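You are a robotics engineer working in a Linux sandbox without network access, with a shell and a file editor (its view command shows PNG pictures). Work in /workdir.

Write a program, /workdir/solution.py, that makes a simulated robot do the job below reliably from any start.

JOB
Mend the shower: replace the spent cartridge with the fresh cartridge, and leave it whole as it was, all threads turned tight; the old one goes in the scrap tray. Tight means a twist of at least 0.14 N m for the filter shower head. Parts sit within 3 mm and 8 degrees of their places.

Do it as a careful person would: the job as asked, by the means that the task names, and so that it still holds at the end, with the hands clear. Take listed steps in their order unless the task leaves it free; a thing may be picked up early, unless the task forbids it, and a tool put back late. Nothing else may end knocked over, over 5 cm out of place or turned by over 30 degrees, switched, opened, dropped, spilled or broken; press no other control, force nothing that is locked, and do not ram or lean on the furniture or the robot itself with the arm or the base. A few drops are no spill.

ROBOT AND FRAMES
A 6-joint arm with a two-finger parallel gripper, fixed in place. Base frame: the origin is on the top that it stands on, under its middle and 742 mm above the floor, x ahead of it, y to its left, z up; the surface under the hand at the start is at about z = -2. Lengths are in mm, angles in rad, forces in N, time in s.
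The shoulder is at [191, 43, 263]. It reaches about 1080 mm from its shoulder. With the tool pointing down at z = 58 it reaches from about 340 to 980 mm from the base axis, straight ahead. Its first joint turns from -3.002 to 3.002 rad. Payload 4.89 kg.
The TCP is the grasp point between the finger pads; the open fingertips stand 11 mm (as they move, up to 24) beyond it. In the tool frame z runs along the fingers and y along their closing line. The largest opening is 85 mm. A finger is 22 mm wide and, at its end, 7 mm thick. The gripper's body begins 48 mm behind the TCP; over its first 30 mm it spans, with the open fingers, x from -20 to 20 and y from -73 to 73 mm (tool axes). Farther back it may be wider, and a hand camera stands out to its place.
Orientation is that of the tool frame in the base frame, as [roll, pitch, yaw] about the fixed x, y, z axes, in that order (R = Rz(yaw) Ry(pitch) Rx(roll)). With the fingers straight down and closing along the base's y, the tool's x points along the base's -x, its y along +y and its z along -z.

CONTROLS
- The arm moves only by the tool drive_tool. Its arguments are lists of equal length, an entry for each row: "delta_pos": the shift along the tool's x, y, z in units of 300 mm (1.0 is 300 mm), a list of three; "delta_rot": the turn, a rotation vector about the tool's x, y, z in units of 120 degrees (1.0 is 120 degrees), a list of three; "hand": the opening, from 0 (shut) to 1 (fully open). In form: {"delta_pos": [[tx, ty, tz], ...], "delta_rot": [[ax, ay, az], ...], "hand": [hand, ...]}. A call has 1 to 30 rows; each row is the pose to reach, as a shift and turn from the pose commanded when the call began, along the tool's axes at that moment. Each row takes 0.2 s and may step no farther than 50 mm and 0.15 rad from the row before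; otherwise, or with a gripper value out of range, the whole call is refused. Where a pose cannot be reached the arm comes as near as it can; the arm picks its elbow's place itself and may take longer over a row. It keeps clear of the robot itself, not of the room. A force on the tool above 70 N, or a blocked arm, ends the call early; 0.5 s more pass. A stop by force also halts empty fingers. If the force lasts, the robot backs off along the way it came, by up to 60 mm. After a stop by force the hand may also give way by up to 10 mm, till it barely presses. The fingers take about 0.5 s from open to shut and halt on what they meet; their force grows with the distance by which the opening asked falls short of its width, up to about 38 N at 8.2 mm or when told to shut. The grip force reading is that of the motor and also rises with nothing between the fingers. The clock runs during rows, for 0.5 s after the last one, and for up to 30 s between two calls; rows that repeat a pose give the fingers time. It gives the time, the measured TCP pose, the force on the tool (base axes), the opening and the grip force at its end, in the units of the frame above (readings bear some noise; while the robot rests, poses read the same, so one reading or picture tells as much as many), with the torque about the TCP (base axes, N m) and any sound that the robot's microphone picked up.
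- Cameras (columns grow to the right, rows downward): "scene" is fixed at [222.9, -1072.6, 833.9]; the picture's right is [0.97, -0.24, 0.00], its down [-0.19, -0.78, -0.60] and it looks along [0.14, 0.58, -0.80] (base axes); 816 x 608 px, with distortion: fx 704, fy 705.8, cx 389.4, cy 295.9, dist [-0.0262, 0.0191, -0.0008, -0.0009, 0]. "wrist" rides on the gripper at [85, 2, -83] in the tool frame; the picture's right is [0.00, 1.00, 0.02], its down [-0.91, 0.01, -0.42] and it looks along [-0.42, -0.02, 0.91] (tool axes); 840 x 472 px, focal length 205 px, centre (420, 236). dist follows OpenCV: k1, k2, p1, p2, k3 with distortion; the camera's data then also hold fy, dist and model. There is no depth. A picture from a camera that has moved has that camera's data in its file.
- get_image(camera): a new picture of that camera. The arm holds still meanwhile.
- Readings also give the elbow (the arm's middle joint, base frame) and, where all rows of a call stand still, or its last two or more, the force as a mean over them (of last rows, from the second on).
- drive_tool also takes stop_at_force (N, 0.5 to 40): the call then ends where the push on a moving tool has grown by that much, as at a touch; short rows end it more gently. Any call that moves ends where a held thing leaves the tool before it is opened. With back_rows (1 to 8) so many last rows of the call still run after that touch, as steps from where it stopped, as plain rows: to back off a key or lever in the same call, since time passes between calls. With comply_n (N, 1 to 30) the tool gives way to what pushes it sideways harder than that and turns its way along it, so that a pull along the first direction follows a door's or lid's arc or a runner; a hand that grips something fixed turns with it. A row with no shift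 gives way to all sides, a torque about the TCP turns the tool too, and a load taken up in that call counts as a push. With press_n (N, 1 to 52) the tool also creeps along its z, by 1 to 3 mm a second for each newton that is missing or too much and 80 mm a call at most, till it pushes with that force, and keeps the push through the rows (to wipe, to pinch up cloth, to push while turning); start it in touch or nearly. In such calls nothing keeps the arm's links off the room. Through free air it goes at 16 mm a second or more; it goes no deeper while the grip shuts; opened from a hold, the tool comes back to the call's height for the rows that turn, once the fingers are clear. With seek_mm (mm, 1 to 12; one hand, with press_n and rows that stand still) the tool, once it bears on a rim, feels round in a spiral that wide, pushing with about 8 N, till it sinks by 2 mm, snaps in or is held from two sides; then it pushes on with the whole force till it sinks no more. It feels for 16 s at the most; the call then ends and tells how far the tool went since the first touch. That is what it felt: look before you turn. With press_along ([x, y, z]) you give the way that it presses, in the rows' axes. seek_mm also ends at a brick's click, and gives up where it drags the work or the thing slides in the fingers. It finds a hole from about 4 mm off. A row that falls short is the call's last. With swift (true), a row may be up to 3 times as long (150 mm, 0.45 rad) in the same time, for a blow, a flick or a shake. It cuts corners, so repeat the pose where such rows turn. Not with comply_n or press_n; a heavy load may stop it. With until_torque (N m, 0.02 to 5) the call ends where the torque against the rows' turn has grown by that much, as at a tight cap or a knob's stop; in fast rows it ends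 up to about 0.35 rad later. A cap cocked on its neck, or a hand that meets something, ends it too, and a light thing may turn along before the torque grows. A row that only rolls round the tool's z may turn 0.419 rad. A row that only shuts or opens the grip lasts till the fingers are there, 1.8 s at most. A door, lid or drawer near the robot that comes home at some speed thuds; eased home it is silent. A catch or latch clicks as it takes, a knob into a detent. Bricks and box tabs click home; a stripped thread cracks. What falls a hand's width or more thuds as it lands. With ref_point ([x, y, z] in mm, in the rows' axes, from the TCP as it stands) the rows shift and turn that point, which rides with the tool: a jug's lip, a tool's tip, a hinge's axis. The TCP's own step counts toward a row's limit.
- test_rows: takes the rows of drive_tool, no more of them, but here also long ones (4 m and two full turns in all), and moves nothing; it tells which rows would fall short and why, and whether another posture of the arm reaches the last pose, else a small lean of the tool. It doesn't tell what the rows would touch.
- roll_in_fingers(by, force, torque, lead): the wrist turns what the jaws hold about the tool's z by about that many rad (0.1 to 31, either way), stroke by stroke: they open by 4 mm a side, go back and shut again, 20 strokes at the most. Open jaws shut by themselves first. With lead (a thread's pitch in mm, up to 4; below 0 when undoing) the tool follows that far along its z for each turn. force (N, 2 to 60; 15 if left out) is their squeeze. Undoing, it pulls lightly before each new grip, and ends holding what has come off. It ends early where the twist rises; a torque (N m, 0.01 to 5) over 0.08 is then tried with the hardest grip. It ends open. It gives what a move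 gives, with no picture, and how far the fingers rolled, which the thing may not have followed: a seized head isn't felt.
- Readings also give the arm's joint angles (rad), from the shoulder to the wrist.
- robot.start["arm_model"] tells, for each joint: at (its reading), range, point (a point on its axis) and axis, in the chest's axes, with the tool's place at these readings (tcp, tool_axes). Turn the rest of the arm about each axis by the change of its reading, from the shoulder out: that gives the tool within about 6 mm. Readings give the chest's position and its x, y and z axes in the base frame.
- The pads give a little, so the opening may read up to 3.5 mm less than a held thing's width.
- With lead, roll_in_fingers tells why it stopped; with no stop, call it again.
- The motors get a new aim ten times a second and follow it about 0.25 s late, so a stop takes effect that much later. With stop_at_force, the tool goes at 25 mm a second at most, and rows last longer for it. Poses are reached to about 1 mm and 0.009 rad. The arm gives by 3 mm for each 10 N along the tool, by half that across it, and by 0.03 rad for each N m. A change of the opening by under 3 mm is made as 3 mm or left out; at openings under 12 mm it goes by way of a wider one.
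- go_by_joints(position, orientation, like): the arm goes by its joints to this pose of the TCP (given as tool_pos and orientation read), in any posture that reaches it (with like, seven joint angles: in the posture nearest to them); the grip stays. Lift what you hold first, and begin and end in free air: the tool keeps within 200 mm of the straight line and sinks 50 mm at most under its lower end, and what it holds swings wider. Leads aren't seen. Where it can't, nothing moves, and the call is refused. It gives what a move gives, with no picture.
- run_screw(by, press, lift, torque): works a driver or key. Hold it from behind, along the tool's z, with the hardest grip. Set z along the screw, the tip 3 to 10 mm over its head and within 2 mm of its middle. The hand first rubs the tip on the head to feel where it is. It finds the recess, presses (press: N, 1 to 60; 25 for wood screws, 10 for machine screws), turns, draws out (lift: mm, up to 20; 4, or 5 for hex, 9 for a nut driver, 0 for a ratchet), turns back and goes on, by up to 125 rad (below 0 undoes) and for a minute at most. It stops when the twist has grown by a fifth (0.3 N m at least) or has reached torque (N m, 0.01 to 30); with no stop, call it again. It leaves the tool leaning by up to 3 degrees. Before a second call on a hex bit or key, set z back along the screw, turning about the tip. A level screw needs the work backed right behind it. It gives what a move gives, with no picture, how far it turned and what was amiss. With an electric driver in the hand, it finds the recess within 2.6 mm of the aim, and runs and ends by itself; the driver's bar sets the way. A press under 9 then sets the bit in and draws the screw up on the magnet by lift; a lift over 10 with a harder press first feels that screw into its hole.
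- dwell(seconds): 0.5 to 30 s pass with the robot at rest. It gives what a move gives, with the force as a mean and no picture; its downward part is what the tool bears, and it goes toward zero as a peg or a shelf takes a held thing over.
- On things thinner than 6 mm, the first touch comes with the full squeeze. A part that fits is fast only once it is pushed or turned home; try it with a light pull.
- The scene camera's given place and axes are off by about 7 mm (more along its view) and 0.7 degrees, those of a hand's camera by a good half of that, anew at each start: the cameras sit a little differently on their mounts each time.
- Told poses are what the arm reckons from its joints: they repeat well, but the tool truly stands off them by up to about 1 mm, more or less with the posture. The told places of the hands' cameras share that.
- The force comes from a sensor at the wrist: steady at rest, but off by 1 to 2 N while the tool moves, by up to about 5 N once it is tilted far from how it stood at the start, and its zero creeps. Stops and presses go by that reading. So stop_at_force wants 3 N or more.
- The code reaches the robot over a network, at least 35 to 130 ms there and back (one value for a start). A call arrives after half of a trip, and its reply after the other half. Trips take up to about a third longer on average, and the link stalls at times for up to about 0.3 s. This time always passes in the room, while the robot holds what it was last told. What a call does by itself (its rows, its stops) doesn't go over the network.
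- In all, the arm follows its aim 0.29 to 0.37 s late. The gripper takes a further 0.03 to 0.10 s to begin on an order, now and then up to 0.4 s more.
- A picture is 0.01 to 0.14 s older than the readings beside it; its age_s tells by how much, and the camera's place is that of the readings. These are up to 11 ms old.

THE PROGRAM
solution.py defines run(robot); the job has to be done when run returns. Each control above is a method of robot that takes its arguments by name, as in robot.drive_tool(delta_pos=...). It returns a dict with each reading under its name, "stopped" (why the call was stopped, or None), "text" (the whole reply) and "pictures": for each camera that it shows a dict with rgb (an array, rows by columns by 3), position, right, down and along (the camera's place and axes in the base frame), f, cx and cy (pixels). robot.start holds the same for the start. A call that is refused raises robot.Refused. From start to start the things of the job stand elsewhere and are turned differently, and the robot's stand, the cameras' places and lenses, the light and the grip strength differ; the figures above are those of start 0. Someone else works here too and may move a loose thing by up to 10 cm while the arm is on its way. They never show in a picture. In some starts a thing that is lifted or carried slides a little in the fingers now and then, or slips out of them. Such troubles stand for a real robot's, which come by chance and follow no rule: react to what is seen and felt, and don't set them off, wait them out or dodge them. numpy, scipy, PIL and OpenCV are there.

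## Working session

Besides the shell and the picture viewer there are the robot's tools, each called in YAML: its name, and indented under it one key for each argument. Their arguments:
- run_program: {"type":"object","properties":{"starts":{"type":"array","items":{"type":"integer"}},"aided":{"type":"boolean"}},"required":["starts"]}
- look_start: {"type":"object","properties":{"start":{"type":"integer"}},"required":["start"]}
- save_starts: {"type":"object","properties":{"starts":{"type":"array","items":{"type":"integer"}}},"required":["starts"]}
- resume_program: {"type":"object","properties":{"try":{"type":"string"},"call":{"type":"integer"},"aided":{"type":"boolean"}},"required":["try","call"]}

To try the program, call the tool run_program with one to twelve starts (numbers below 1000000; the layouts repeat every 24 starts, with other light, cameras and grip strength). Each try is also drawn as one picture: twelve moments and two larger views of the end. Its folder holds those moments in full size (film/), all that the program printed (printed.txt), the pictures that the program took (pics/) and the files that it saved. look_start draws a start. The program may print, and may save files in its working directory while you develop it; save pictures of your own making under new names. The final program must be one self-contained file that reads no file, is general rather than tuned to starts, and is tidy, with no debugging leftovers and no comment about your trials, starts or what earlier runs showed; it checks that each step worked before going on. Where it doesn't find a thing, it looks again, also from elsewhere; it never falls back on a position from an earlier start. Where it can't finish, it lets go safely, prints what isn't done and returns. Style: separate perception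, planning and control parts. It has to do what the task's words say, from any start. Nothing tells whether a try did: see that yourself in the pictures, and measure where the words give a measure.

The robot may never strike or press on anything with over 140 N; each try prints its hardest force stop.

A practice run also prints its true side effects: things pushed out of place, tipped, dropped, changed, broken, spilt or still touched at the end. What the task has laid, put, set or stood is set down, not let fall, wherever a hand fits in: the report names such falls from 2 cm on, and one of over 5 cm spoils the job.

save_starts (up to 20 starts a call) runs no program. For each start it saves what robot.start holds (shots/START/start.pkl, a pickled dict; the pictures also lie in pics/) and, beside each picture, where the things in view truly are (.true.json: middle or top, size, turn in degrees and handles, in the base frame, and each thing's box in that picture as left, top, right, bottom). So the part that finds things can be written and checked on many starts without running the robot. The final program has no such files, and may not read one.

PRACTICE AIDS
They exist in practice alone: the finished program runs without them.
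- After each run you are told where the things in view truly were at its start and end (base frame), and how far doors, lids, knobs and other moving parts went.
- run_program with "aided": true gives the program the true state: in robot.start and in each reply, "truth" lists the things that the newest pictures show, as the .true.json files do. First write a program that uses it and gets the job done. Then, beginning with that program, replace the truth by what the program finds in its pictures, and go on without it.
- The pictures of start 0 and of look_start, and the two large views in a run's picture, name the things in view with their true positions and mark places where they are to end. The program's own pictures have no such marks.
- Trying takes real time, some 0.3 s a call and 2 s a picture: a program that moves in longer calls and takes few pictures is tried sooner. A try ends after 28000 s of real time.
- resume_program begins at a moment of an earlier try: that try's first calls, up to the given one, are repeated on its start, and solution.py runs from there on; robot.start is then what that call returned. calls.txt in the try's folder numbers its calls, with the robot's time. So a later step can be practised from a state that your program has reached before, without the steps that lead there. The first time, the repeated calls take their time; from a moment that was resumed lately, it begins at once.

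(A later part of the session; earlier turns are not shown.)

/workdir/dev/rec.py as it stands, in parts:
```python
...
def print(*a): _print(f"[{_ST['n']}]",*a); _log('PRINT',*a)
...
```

run_program:
  starts: [6024,6025,6026,6027,6028,6029,6030,6031,6032,6033,6034,6035]

```text
start 6024: the program ran to its end; ended at 581 s after 320 calls; force stops 0; side effects: none; picture: runs/047_start6024/film.png
truly, at the start (base frame, mm): clamped shower handle middle [453.0, -541.0, 60.0], turned -90.0 degrees; fresh cartridge middle [377.0, -238.0, 49.0], turned 118.0 degrees; filter shower head middle [453.0, -541.0, 165.0], turned 108.0 degrees; scrap tray top [406.0, -730.0, 10.0], turned -121.0 degrees; shower kit board middle [383.0, -488.0, 16.0], turned -81.0 degrees
truly, at the end (base frame, mm): clamped shower handle middle [454.0, -542.0, 60.0], turned -90.0 degrees; filter shower head middle [454.0, -542.0, 164.0], turned -89.0 degrees; spent cartridge middle [412.0, -721.0, 21.0], turned 119.0 degrees; scrap tray top [406.0, -730.0, 10.0], turned -121.0 degrees; shower filter leaflet middle [665.0, -455.0, 131.0], turned -79.0 degrees; shower kit board middle [383.0, -488.0, 16.0], turned -81.0 degrees; scrap tray middle [406.0, -730.0, 21.0], turned -121.0 degrees
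The shower is mended.

start 6025: the program ran to its end; ended at 675 s after 362 calls; force stops 0; side effects: none; picture: runs/047_start6025/film.png
truly, at the start (base frame, mm): clamped shower handle middle [286.0, -462.0, 55.0], turned -72.0 degrees; fresh cartridge middle [312.0, -246.0, 44.0], turned -10.0 degrees; filter shower head middle [286.0, -462.0, 164.0], turned 120.0 degrees; scrap tray top [206.0, -790.0, 3.0], turned 134.0 degrees
truly, at the end (base frame, mm): clamped shower handle middle [286.0, -463.0, 55.0], turned -72.0 degrees; filter shower head middle [286.0, -463.0, 163.0], turned -74.0 degrees; spent cartridge middle [215.0, -781.0, 15.0], turned 45.0 degrees; scrap tray top [207.0, -790.0, 3.0], turned 134.0 degrees; shower kit board middle [270.0, -545.0, 10.0], turned -93.0 degrees; shower filter leaflet middle [549.0, -573.0, 124.0], turned -93.0 degrees
The shower is mended.

start 6026: the program ran to its end; ended at 1111 s after 599 calls; force stops 0; side effects: none; picture: runs/047_start6026/film.png
truly, at the start (base frame, mm): clamped shower handle middle [935.0, 80.0, -47.0], turned 75.0 degrees; fresh cartridge middle [940.0, -182.0, -58.0], turned 49.0 degrees; filter shower head middle [935.0, 80.0, 62.0], turned -64.0 degrees; scrap tray top [932.0, 321.0, -99.0], turned 139.0 degrees; brown hand towel middle [300.0, 16.0, 2.0], its own corners [[416.0, 277.0, 2.0], [104.0, 219.0, 2.0], [187.0, -236.0, 2.0], [499.0, -177.0, 2.0]], 100% lying open; shower filter leaflet middle [653.0, 26.0, 22.0], turned 98.0 degrees
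truly, at the end (base frame, mm): clamped shower handle middle [934.0, 80.0, -47.0], turned 75.0 degrees; filter shower head middle [934.0, 80.0, 60.0], turned 72.0 degrees; spent cartridge middle [934.0, 322.0, -87.0], turned -132.0 degrees; scrap tray top [932.0, 321.0, -99.0], turned 139.0 degrees; shower kit board middle [928.0, 64.0, -92.0], turned 99.0 degrees; shower filter leaflet middle [653.0, 26.0, 22.0], turned 98.0 degrees; scrap tray middle [932.0, 321.0, -87.0], turned 139.0 degrees
Trying again: the spent cartridge has shifted in the fingers.
Trying again: the sieve cap is no longer where it was.
Trying again: a move was cut short (stopped in row 4: the held thing left the tool; the commanded pose is now the measured one).
Trying again: the head's thread did not take.
The shower is mended.

start 6027: the program ran to its end; ended at 703 s after 367 calls; force stops 0; side effects: none; picture: runs/047_start6027/film.png
truly, at the start (base frame, mm): clamped shower handle middle [204.0, -469.0, 56.0], turned -92.0 degrees; fresh cartridge middle [341.0, -284.0, 45.0], turned -90.0 degrees; filter shower head middle [204.0, -469.0, 164.0], turned 177.0 degrees; scrap tray top [234.0, -746.0, 5.0], turned -19.0 degrees; shower kit board middle [285.0, -514.0, 12.0], turned -90.0 degrees
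truly, at the end (base frame, mm): clamped shower handle middle [204.0, -469.0, 56.0], turned -91.0 degrees; filter shower head middle [204.0, -469.0, 161.0], turned -86.0 degrees; spent cartridge middle [239.0, -734.0, 17.0], turned 86.0 degrees; scrap tray top [233.0, -746.0, 5.0], turned -19.0 degrees; shower kit board middle [285.0, -514.0, 12.0], turned -90.0 degrees; scrap tray middle [233.0, -746.0, 16.0], turned -19.0 degrees
Trying again: a move was cut short (stopped in row 5: the held thing left the tool; the commanded pose is now the measured one).
The shower is mended.

start 6028: the program ran to its end; ended at 632 s after 348 calls; force stops 0; side effects: none; picture: runs/047_start6028/film.png
truly, at the start (base frame, mm): clamped shower handle middle [266.0, -483.0, 60.0], turned -79.0 degrees; fresh cartridge middle [282.0, -321.0, 49.0], turned 8.0 degrees; filter shower head middle [266.0, -483.0, 164.0], turned 37.0 degrees; scrap tray top [211.0, -773.0, 9.0], turned -84.0 degrees; shower kit board middle [247.0, -560.0, 16.0], turned -90.0 degrees
truly, at the end (base frame, mm): clamped shower handle middle [266.0, -483.0, 60.0], turned -79.0 degrees; filter shower head middle [266.0, -483.0, 163.0], turned -75.0 degrees; spent cartridge middle [221.0, -770.0, 20.0], turned 96.0 degrees; scrap tray top [211.0, -773.0, 9.0], turned -84.0 degrees; shower kit board middle [247.0, -560.0, 16.0], turned -90.0 degrees; shower filter leaflet middle [547.0, -588.0, 130.0], turned -94.0 degrees
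Trying again: the spent cartridge has shifted in the fingers.
Trying again: the sieve cap is no longer where it was.
The shower is mended.

start 6029: the program ran to its end; ended at 581 s after 319 calls; force stops 0; side effects: none; picture: runs/047_start6029/film.png
truly, at the start (base frame, mm): clamped shower handle middle [278.0, -503.0, 56.0], turned -85.0 degrees; fresh cartridge middle [371.0, -235.0, 45.0], turned 177.0 degrees; filter shower head middle [278.0, -503.0, 162.0], turned 44.0 degrees; scrap tray top [350.0, -728.0, 5.0], turned 8.0 degrees; shower filter leaflet middle [631.0, -379.0, 126.0], turned -79.0 degrees; shower kit board middle [345.0, -480.0, 12.0], turned -84.0 degrees
truly, at the end (base frame, mm): clamped shower handle middle [278.0, -503.0, 56.0], turned -85.0 degrees; filter shower head middle [278.0, -503.0, 161.0], turned -83.0 degrees; spent cartridge middle [349.0, -738.0, 16.0], turned 97.0 degrees; scrap tray top [350.0, -728.0, 5.0], turned 8.0 degrees; shower kit board middle [345.0, -480.0, 12.0], turned -84.0 degrees; scrap tray middle [350.0, -728.0, 15.0], turned 8.0 degrees
The shower is mended.

start 6030: the program ran to its end; ended at 700 s after 360 calls; force stops 0; side effects: none; picture: runs/047_start6030/film.png
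truly, at the start (base frame, mm): clamped shower handle middle [432.0, -98.0, 60.0], turned -44.0 degrees; fresh cartridge middle [394.0, 74.0, 48.0], turned 173.0 degrees; filter shower head middle [432.0, -98.0, 168.0], turned 101.0 degrees; scrap tray top [632.0, -347.0, 7.0], turned 113.0 degrees; scrap tray middle [632.0, -347.0, 17.0], turned 113.0 degrees
truly, at the end (base frame, mm): clamped shower handle middle [431.0, -99.0, 60.0], turned -44.0 degrees; filter shower head middle [431.0, -99.0, 167.0], turned -45.0 degrees; spent cartridge middle [624.0, -338.0, 19.0], turned -157.0 degrees; scrap tray top [631.0, -347.0, 7.0], turned 113.0 degrees; shower kit board middle [518.0, -142.0, 14.0], turned -51.0 degrees; shower filter leaflet middle [726.0, 54.0, 128.0], turned -49.0 degrees
Trying again: the handle is not as it was left.
The shower is mended.

start 6031: the program ran to its end; ended at 963 s after 510 calls; force stops 0; side effects: none; picture: runs/047_start6031/film.png
truly, at the start (base frame, mm): clamped shower handle middle [405.0, -462.0, 57.0], turned -37.0 degrees; fresh cartridge middle [311.0, -289.0, 46.0], turned 30.0 degrees; filter shower head middle [405.0, -462.0, 166.0], turned -37.0 degrees; scrap tray top [393.0, -696.0, 4.0], turned -34.0 degrees; blue pyjama top middle [269.0, 106.0, 26.0], its own corners (two of the hem, then the upper outer ends) [[318.0, 17.0, -4.0], [304.0, 108.0, -6.0], [326.0, 187.0, -4.0], [181.0, 55.0, -6.0]], the middle of its top edge [211.0, 192.0, 3.0], 23% lying open
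truly, at the end (base frame, mm): clamped shower handle middle [405.0, -462.0, 57.0], turned -36.0 degrees; filter shower head middle [405.0, -462.0, 166.0], turned -40.0 degrees; spent cartridge middle [403.0, -696.0, 16.0], turned 86.0 degrees; scrap tray top [393.0, -696.0, 4.0], turned -34.0 degrees; shower kit board middle [386.0, -440.0, 11.0], turned -78.0 degrees; shower filter leaflet middle [679.0, -416.0, 125.0], turned -80.0 degrees; scrap tray middle [393.0, -696.0, 15.0], turned -34.0 degrees
Trying again: the handle is not as it was left.
The shower is mended.

start 6032: the program ran to its end; ended at 563 s after 291 calls; force stops 0; side effects: none; picture: runs/047_start6032/film.png
truly, at the start (base frame, mm): clamped shower handle middle [326.0, -525.0, 58.0], turned -74.0 degrees; fresh cartridge middle [356.0, -287.0, 47.0], turned -158.0 degrees; filter shower head middle [326.0, -525.0, 163.0], turned 141.0 degrees; scrap tray top [342.0, -769.0, 7.0], turned 59.0 degrees; shower kit board middle [348.0, -538.0, 14.0], turned -87.0 degrees; shower filter leaflet middle [632.0, -503.0, 128.0], turned -85.0 degrees; scrap tray middle [342.0, -769.0, 19.0], turned 59.0 degrees
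truly, at the end (base frame, mm): clamped shower handle middle [326.0, -525.0, 58.0], turned -75.0 degrees; filter shower head middle [326.0, -525.0, 161.0], turned -71.0 degrees; spent cartridge middle [350.0, -761.0, 19.0], turned 118.0 degrees; scrap tray top [342.0, -769.0, 7.0], turned 59.0 degrees; shower kit board middle [348.0, -538.0, 14.0], turned -87.0 degrees; shower filter leaflet middle [632.0, -503.0, 128.0], turned -85.0 degrees; scrap tray middle [342.0, -769.0, 19.0], turned 59.0 degrees
The shower is mended.

start 6033: the program ran to its end; ended at 691 s after 388 calls; force stops 0; side effects: none; picture: runs/047_start6033/film.png
truly, at the start (base frame, mm): clamped shower handle middle [391.0, -453.0, 57.0], turned -61.0 degrees; fresh cartridge middle [352.0, -235.0, 46.0], turned 168.0 degrees; filter shower head middle [391.0, -453.0, 164.0], turned -61.0 degrees; scrap tray top [404.0, -713.0, 4.0], turned -172.0 degrees; shower kit board middle [381.0, -476.0, 11.0], turned -80.0 degrees
truly, at the end (base frame, mm): clamped shower handle middle [390.0, -454.0, 57.0], turned -61.0 degrees; filter shower head middle [390.0, -454.0, 164.0], turned -61.0 degrees; spent cartridge middle [404.0, -693.0, 16.0], turned 128.0 degrees; scrap tray top [403.0, -713.0, 4.0], turned -172.0 degrees; shower kit board middle [381.0, -477.0, 11.0], turned -80.0 degrees; shower filter leaflet middle [663.0, -447.0, 125.0], turned -79.0 degrees; scrap tray middle [403.0, -713.0, 15.0], turned -172.0 degrees
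The shower is mended.

start 6034: the program ran to its end; ended at 655 s after 377 calls; force stops 0; side effects: none; picture: runs/047_start6034/film.png
truly, at the start (base frame, mm): clamped shower handle middle [373.0, -446.0, 57.0], turned -76.0 degrees; fresh cartridge middle [361.0, -134.0, 46.0], turned -44.0 degrees; filter shower head middle [373.0, -446.0, 166.0], turned -76.0 degrees; scrap tray top [393.0, -644.0, 4.0], turned -145.0 degrees; shower kit board middle [361.0, -388.0, 11.0], turned -79.0 degrees; shower filter leaflet middle [652.0, -337.0, 125.0], turned -79.0 degrees; scrap tray middle [393.0, -644.0, 14.0], turned -145.0 degrees
truly, at the end (base frame, mm): clamped shower handle middle [373.0, -446.0, 57.0], turned -76.0 degrees; filter shower head middle [373.0, -446.0, 166.0], turned -76.0 degrees; spent cartridge middle [386.0, -629.0, 16.0], turned 139.0 degrees; scrap tray top [393.0, -644.0, 4.0], turned -145.0 degrees; shower kit board middle [361.0, -388.0, 11.0], turned -79.0 degrees; scrap tray middle [393.0, -644.0, 14.0], turned -145.0 degrees; shower filter leaflet middle [652.0, -337.0, 125.0], turned -79.0 degrees
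The shower is mended.

start 6035: the program ran to its end; ended at 647 s after 345 calls; force stops 0; side effects: none; picture: runs/047_start6035/film.png
truly, at the start (base frame, mm): clamped shower handle middle [891.0, -186.0, -51.0], turned 104.0 degrees; fresh cartridge middle [912.0, -406.0, -61.0], turned -157.0 degrees; filter shower head middle [891.0, -186.0, 53.0], turned 98.0 degrees; scrap tray top [971.0, 72.0, -100.0], turned 159.0 degrees
truly, at the end (base frame, mm): clamped shower handle middle [892.0, -186.0, -51.0], turned 103.0 degrees; filter shower head middle [892.0, -186.0, 50.0], turned 104.0 degrees; spent cartridge middle [957.0, 79.0, -89.0], turned -5.0 degrees; scrap tray top [971.0, 72.0, -100.0], turned 159.0 degrees; shower filter leaflet middle [674.0, -110.0, 21.0], turned 94.0 degrees; shower kit board middle [955.0, -145.0, -94.0], turned 93.0 degrees; scrap tray middle [971.0, 72.0, -90.0], turned 159.0 degrees
The shower is mended.
```

```bash
cd /workdir; cmp solution.py runs/047_start6035/solution.py && echo same; python - <<'E'
import cv2,glob,numpy as np
ims=[]
for s in range(6024,6036):
    im=cv2.imread(f'runs/047_start{s}/film.png')[600:1000,50:590]; im=cv2.resize(im,(405,300),interpolation=cv2.INTER_AREA)
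    cv2.putText(im,str(s),(5,20),0,.7,(255,255,255),2); ims.append(im)
cv2.imwrite('dev/ends.png',np.vstack([np.hstack(ims[i:i+4]) for i in (0,4,8)]))
for s,lo,hi in ((6026,28,98),(6027,16,58)):
    F=sorted(glob.glob(f'runs/047_start{s}/pics/*_wrist.png'),key=lambda f:int(f.split('/')[-1].split('_')[0]))[1:]
    T=[l.split()[1] for l in open(f'runs/047_start{s}/calls.txt') if 'get_image' in l][1:]
    ims=[]
    for f,t in list(zip(F,T))[lo:hi]:
        im=cv2.resize(cv2.imread(f)[90:400,220:620],(160,124),interpolation=cv2.INTER_AREA); cv2.putText(im,t,(3,14),0,.45,(255,255,255),1); ims.append(im)
    while len(ims)%9: ims.append(ims[0]*0)
    cv2.imwrite(f'dev/w{s}.png',np.vstack([np.hstack(ims[i:i+9]) for i in range(0,len(ims),9)])); print(len(F))
E
```

```text
same
95
73
```

View /workdir/dev/ends.png

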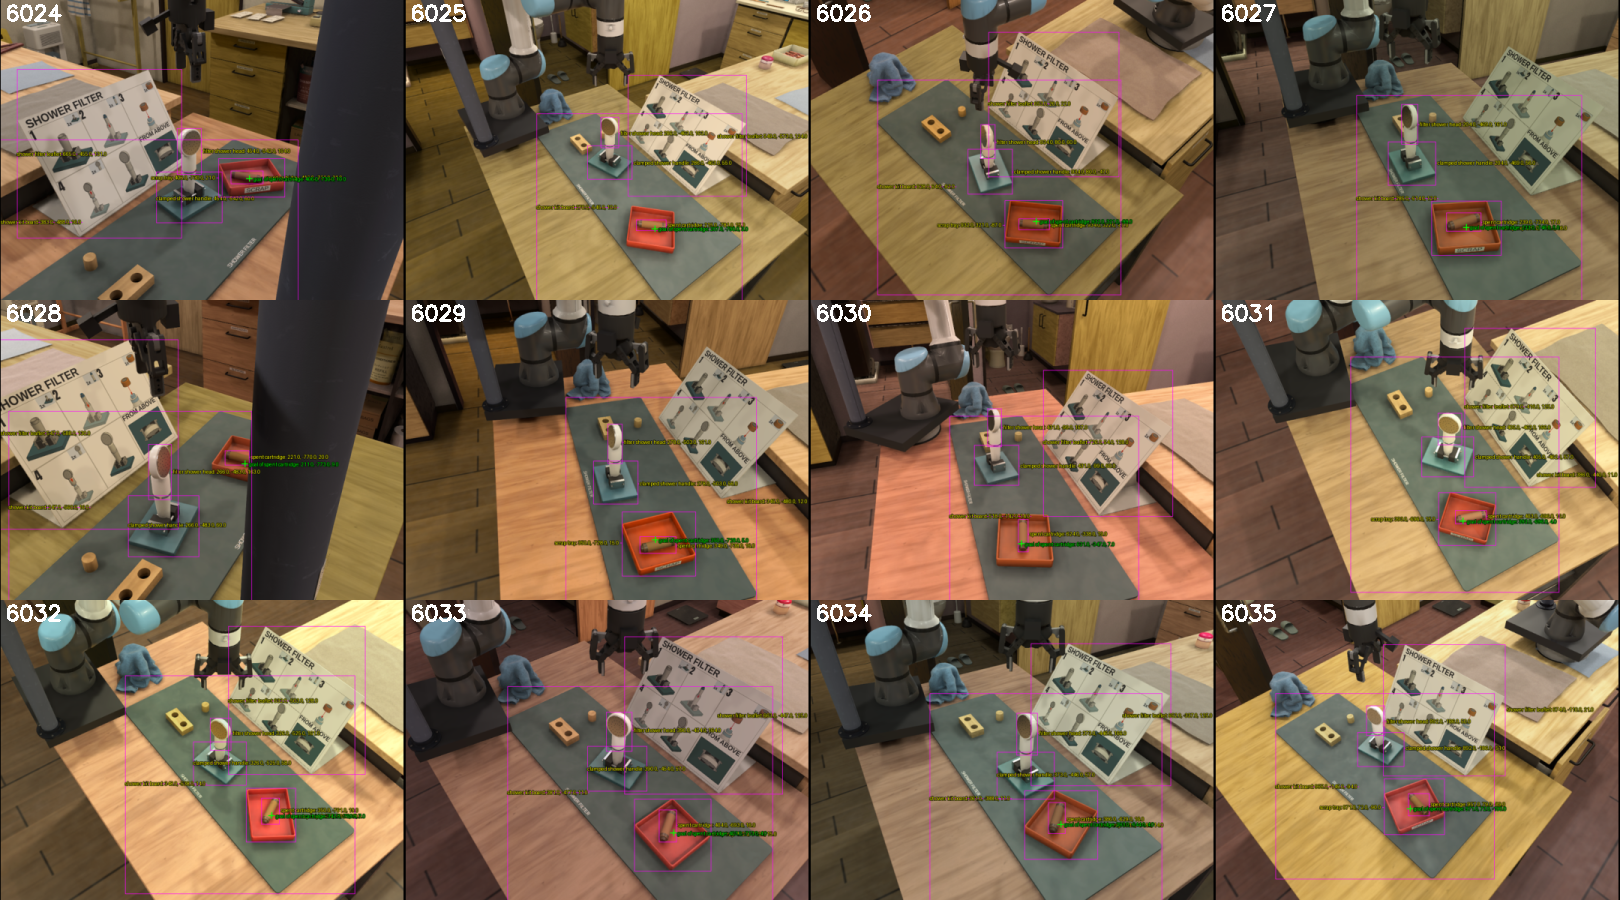

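View /workdir/dev/w6026.png

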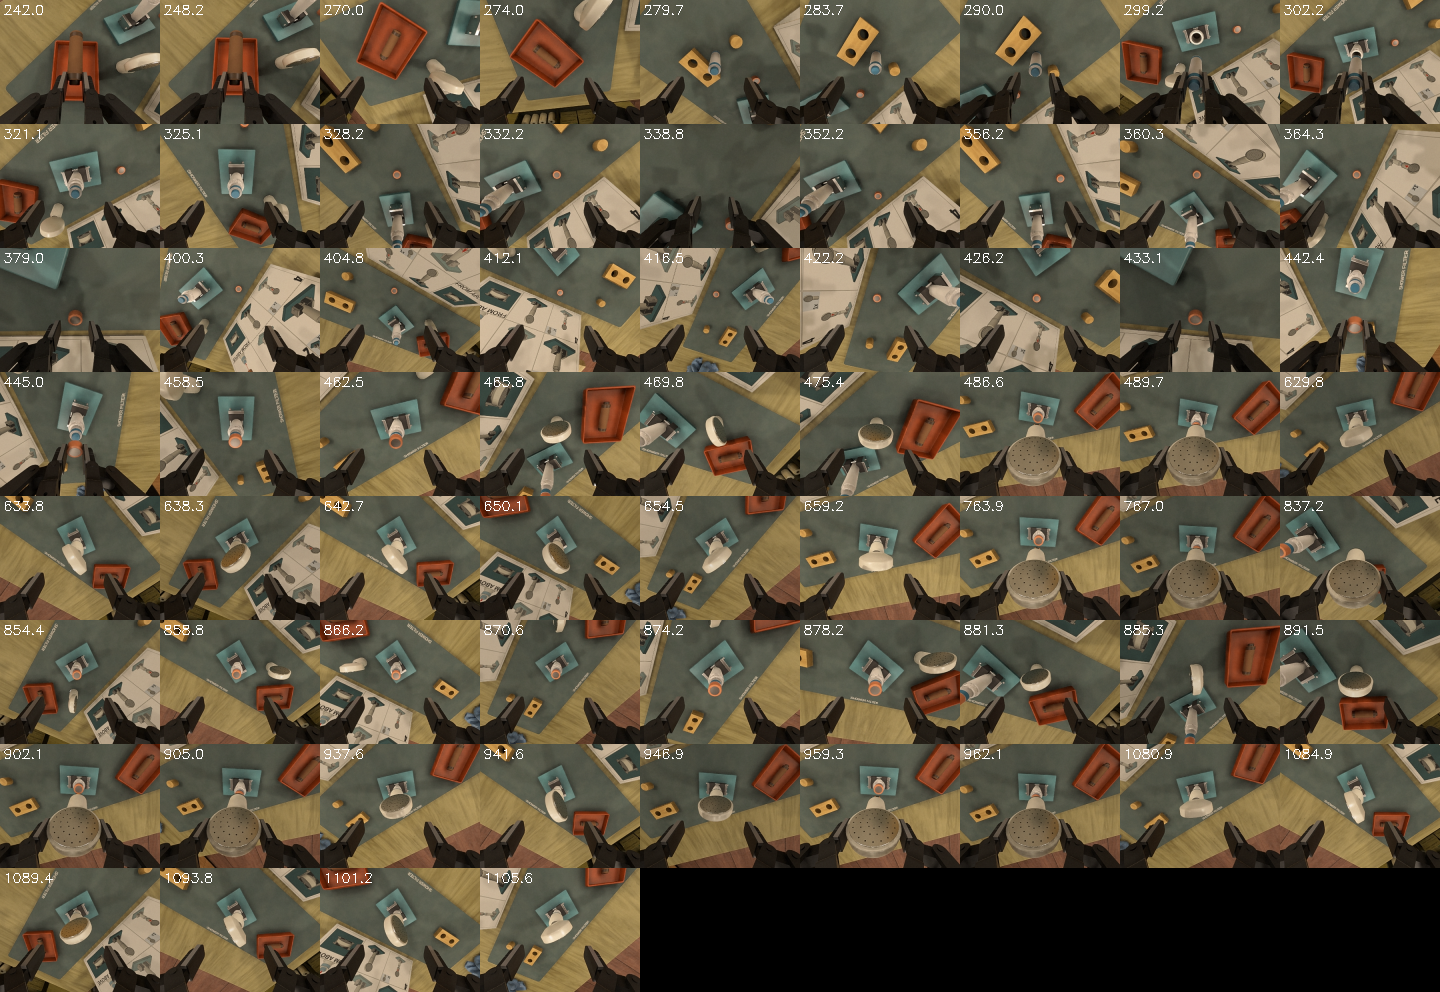

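View /workdir/dev/w6027.png

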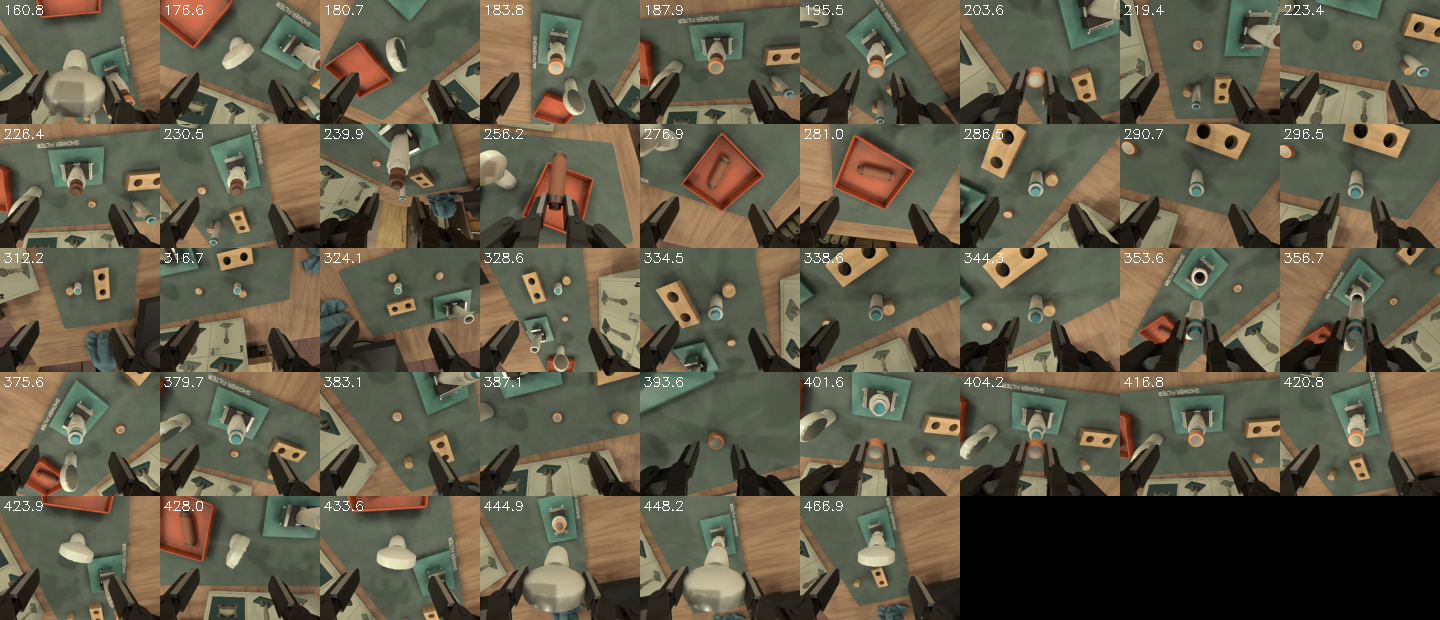

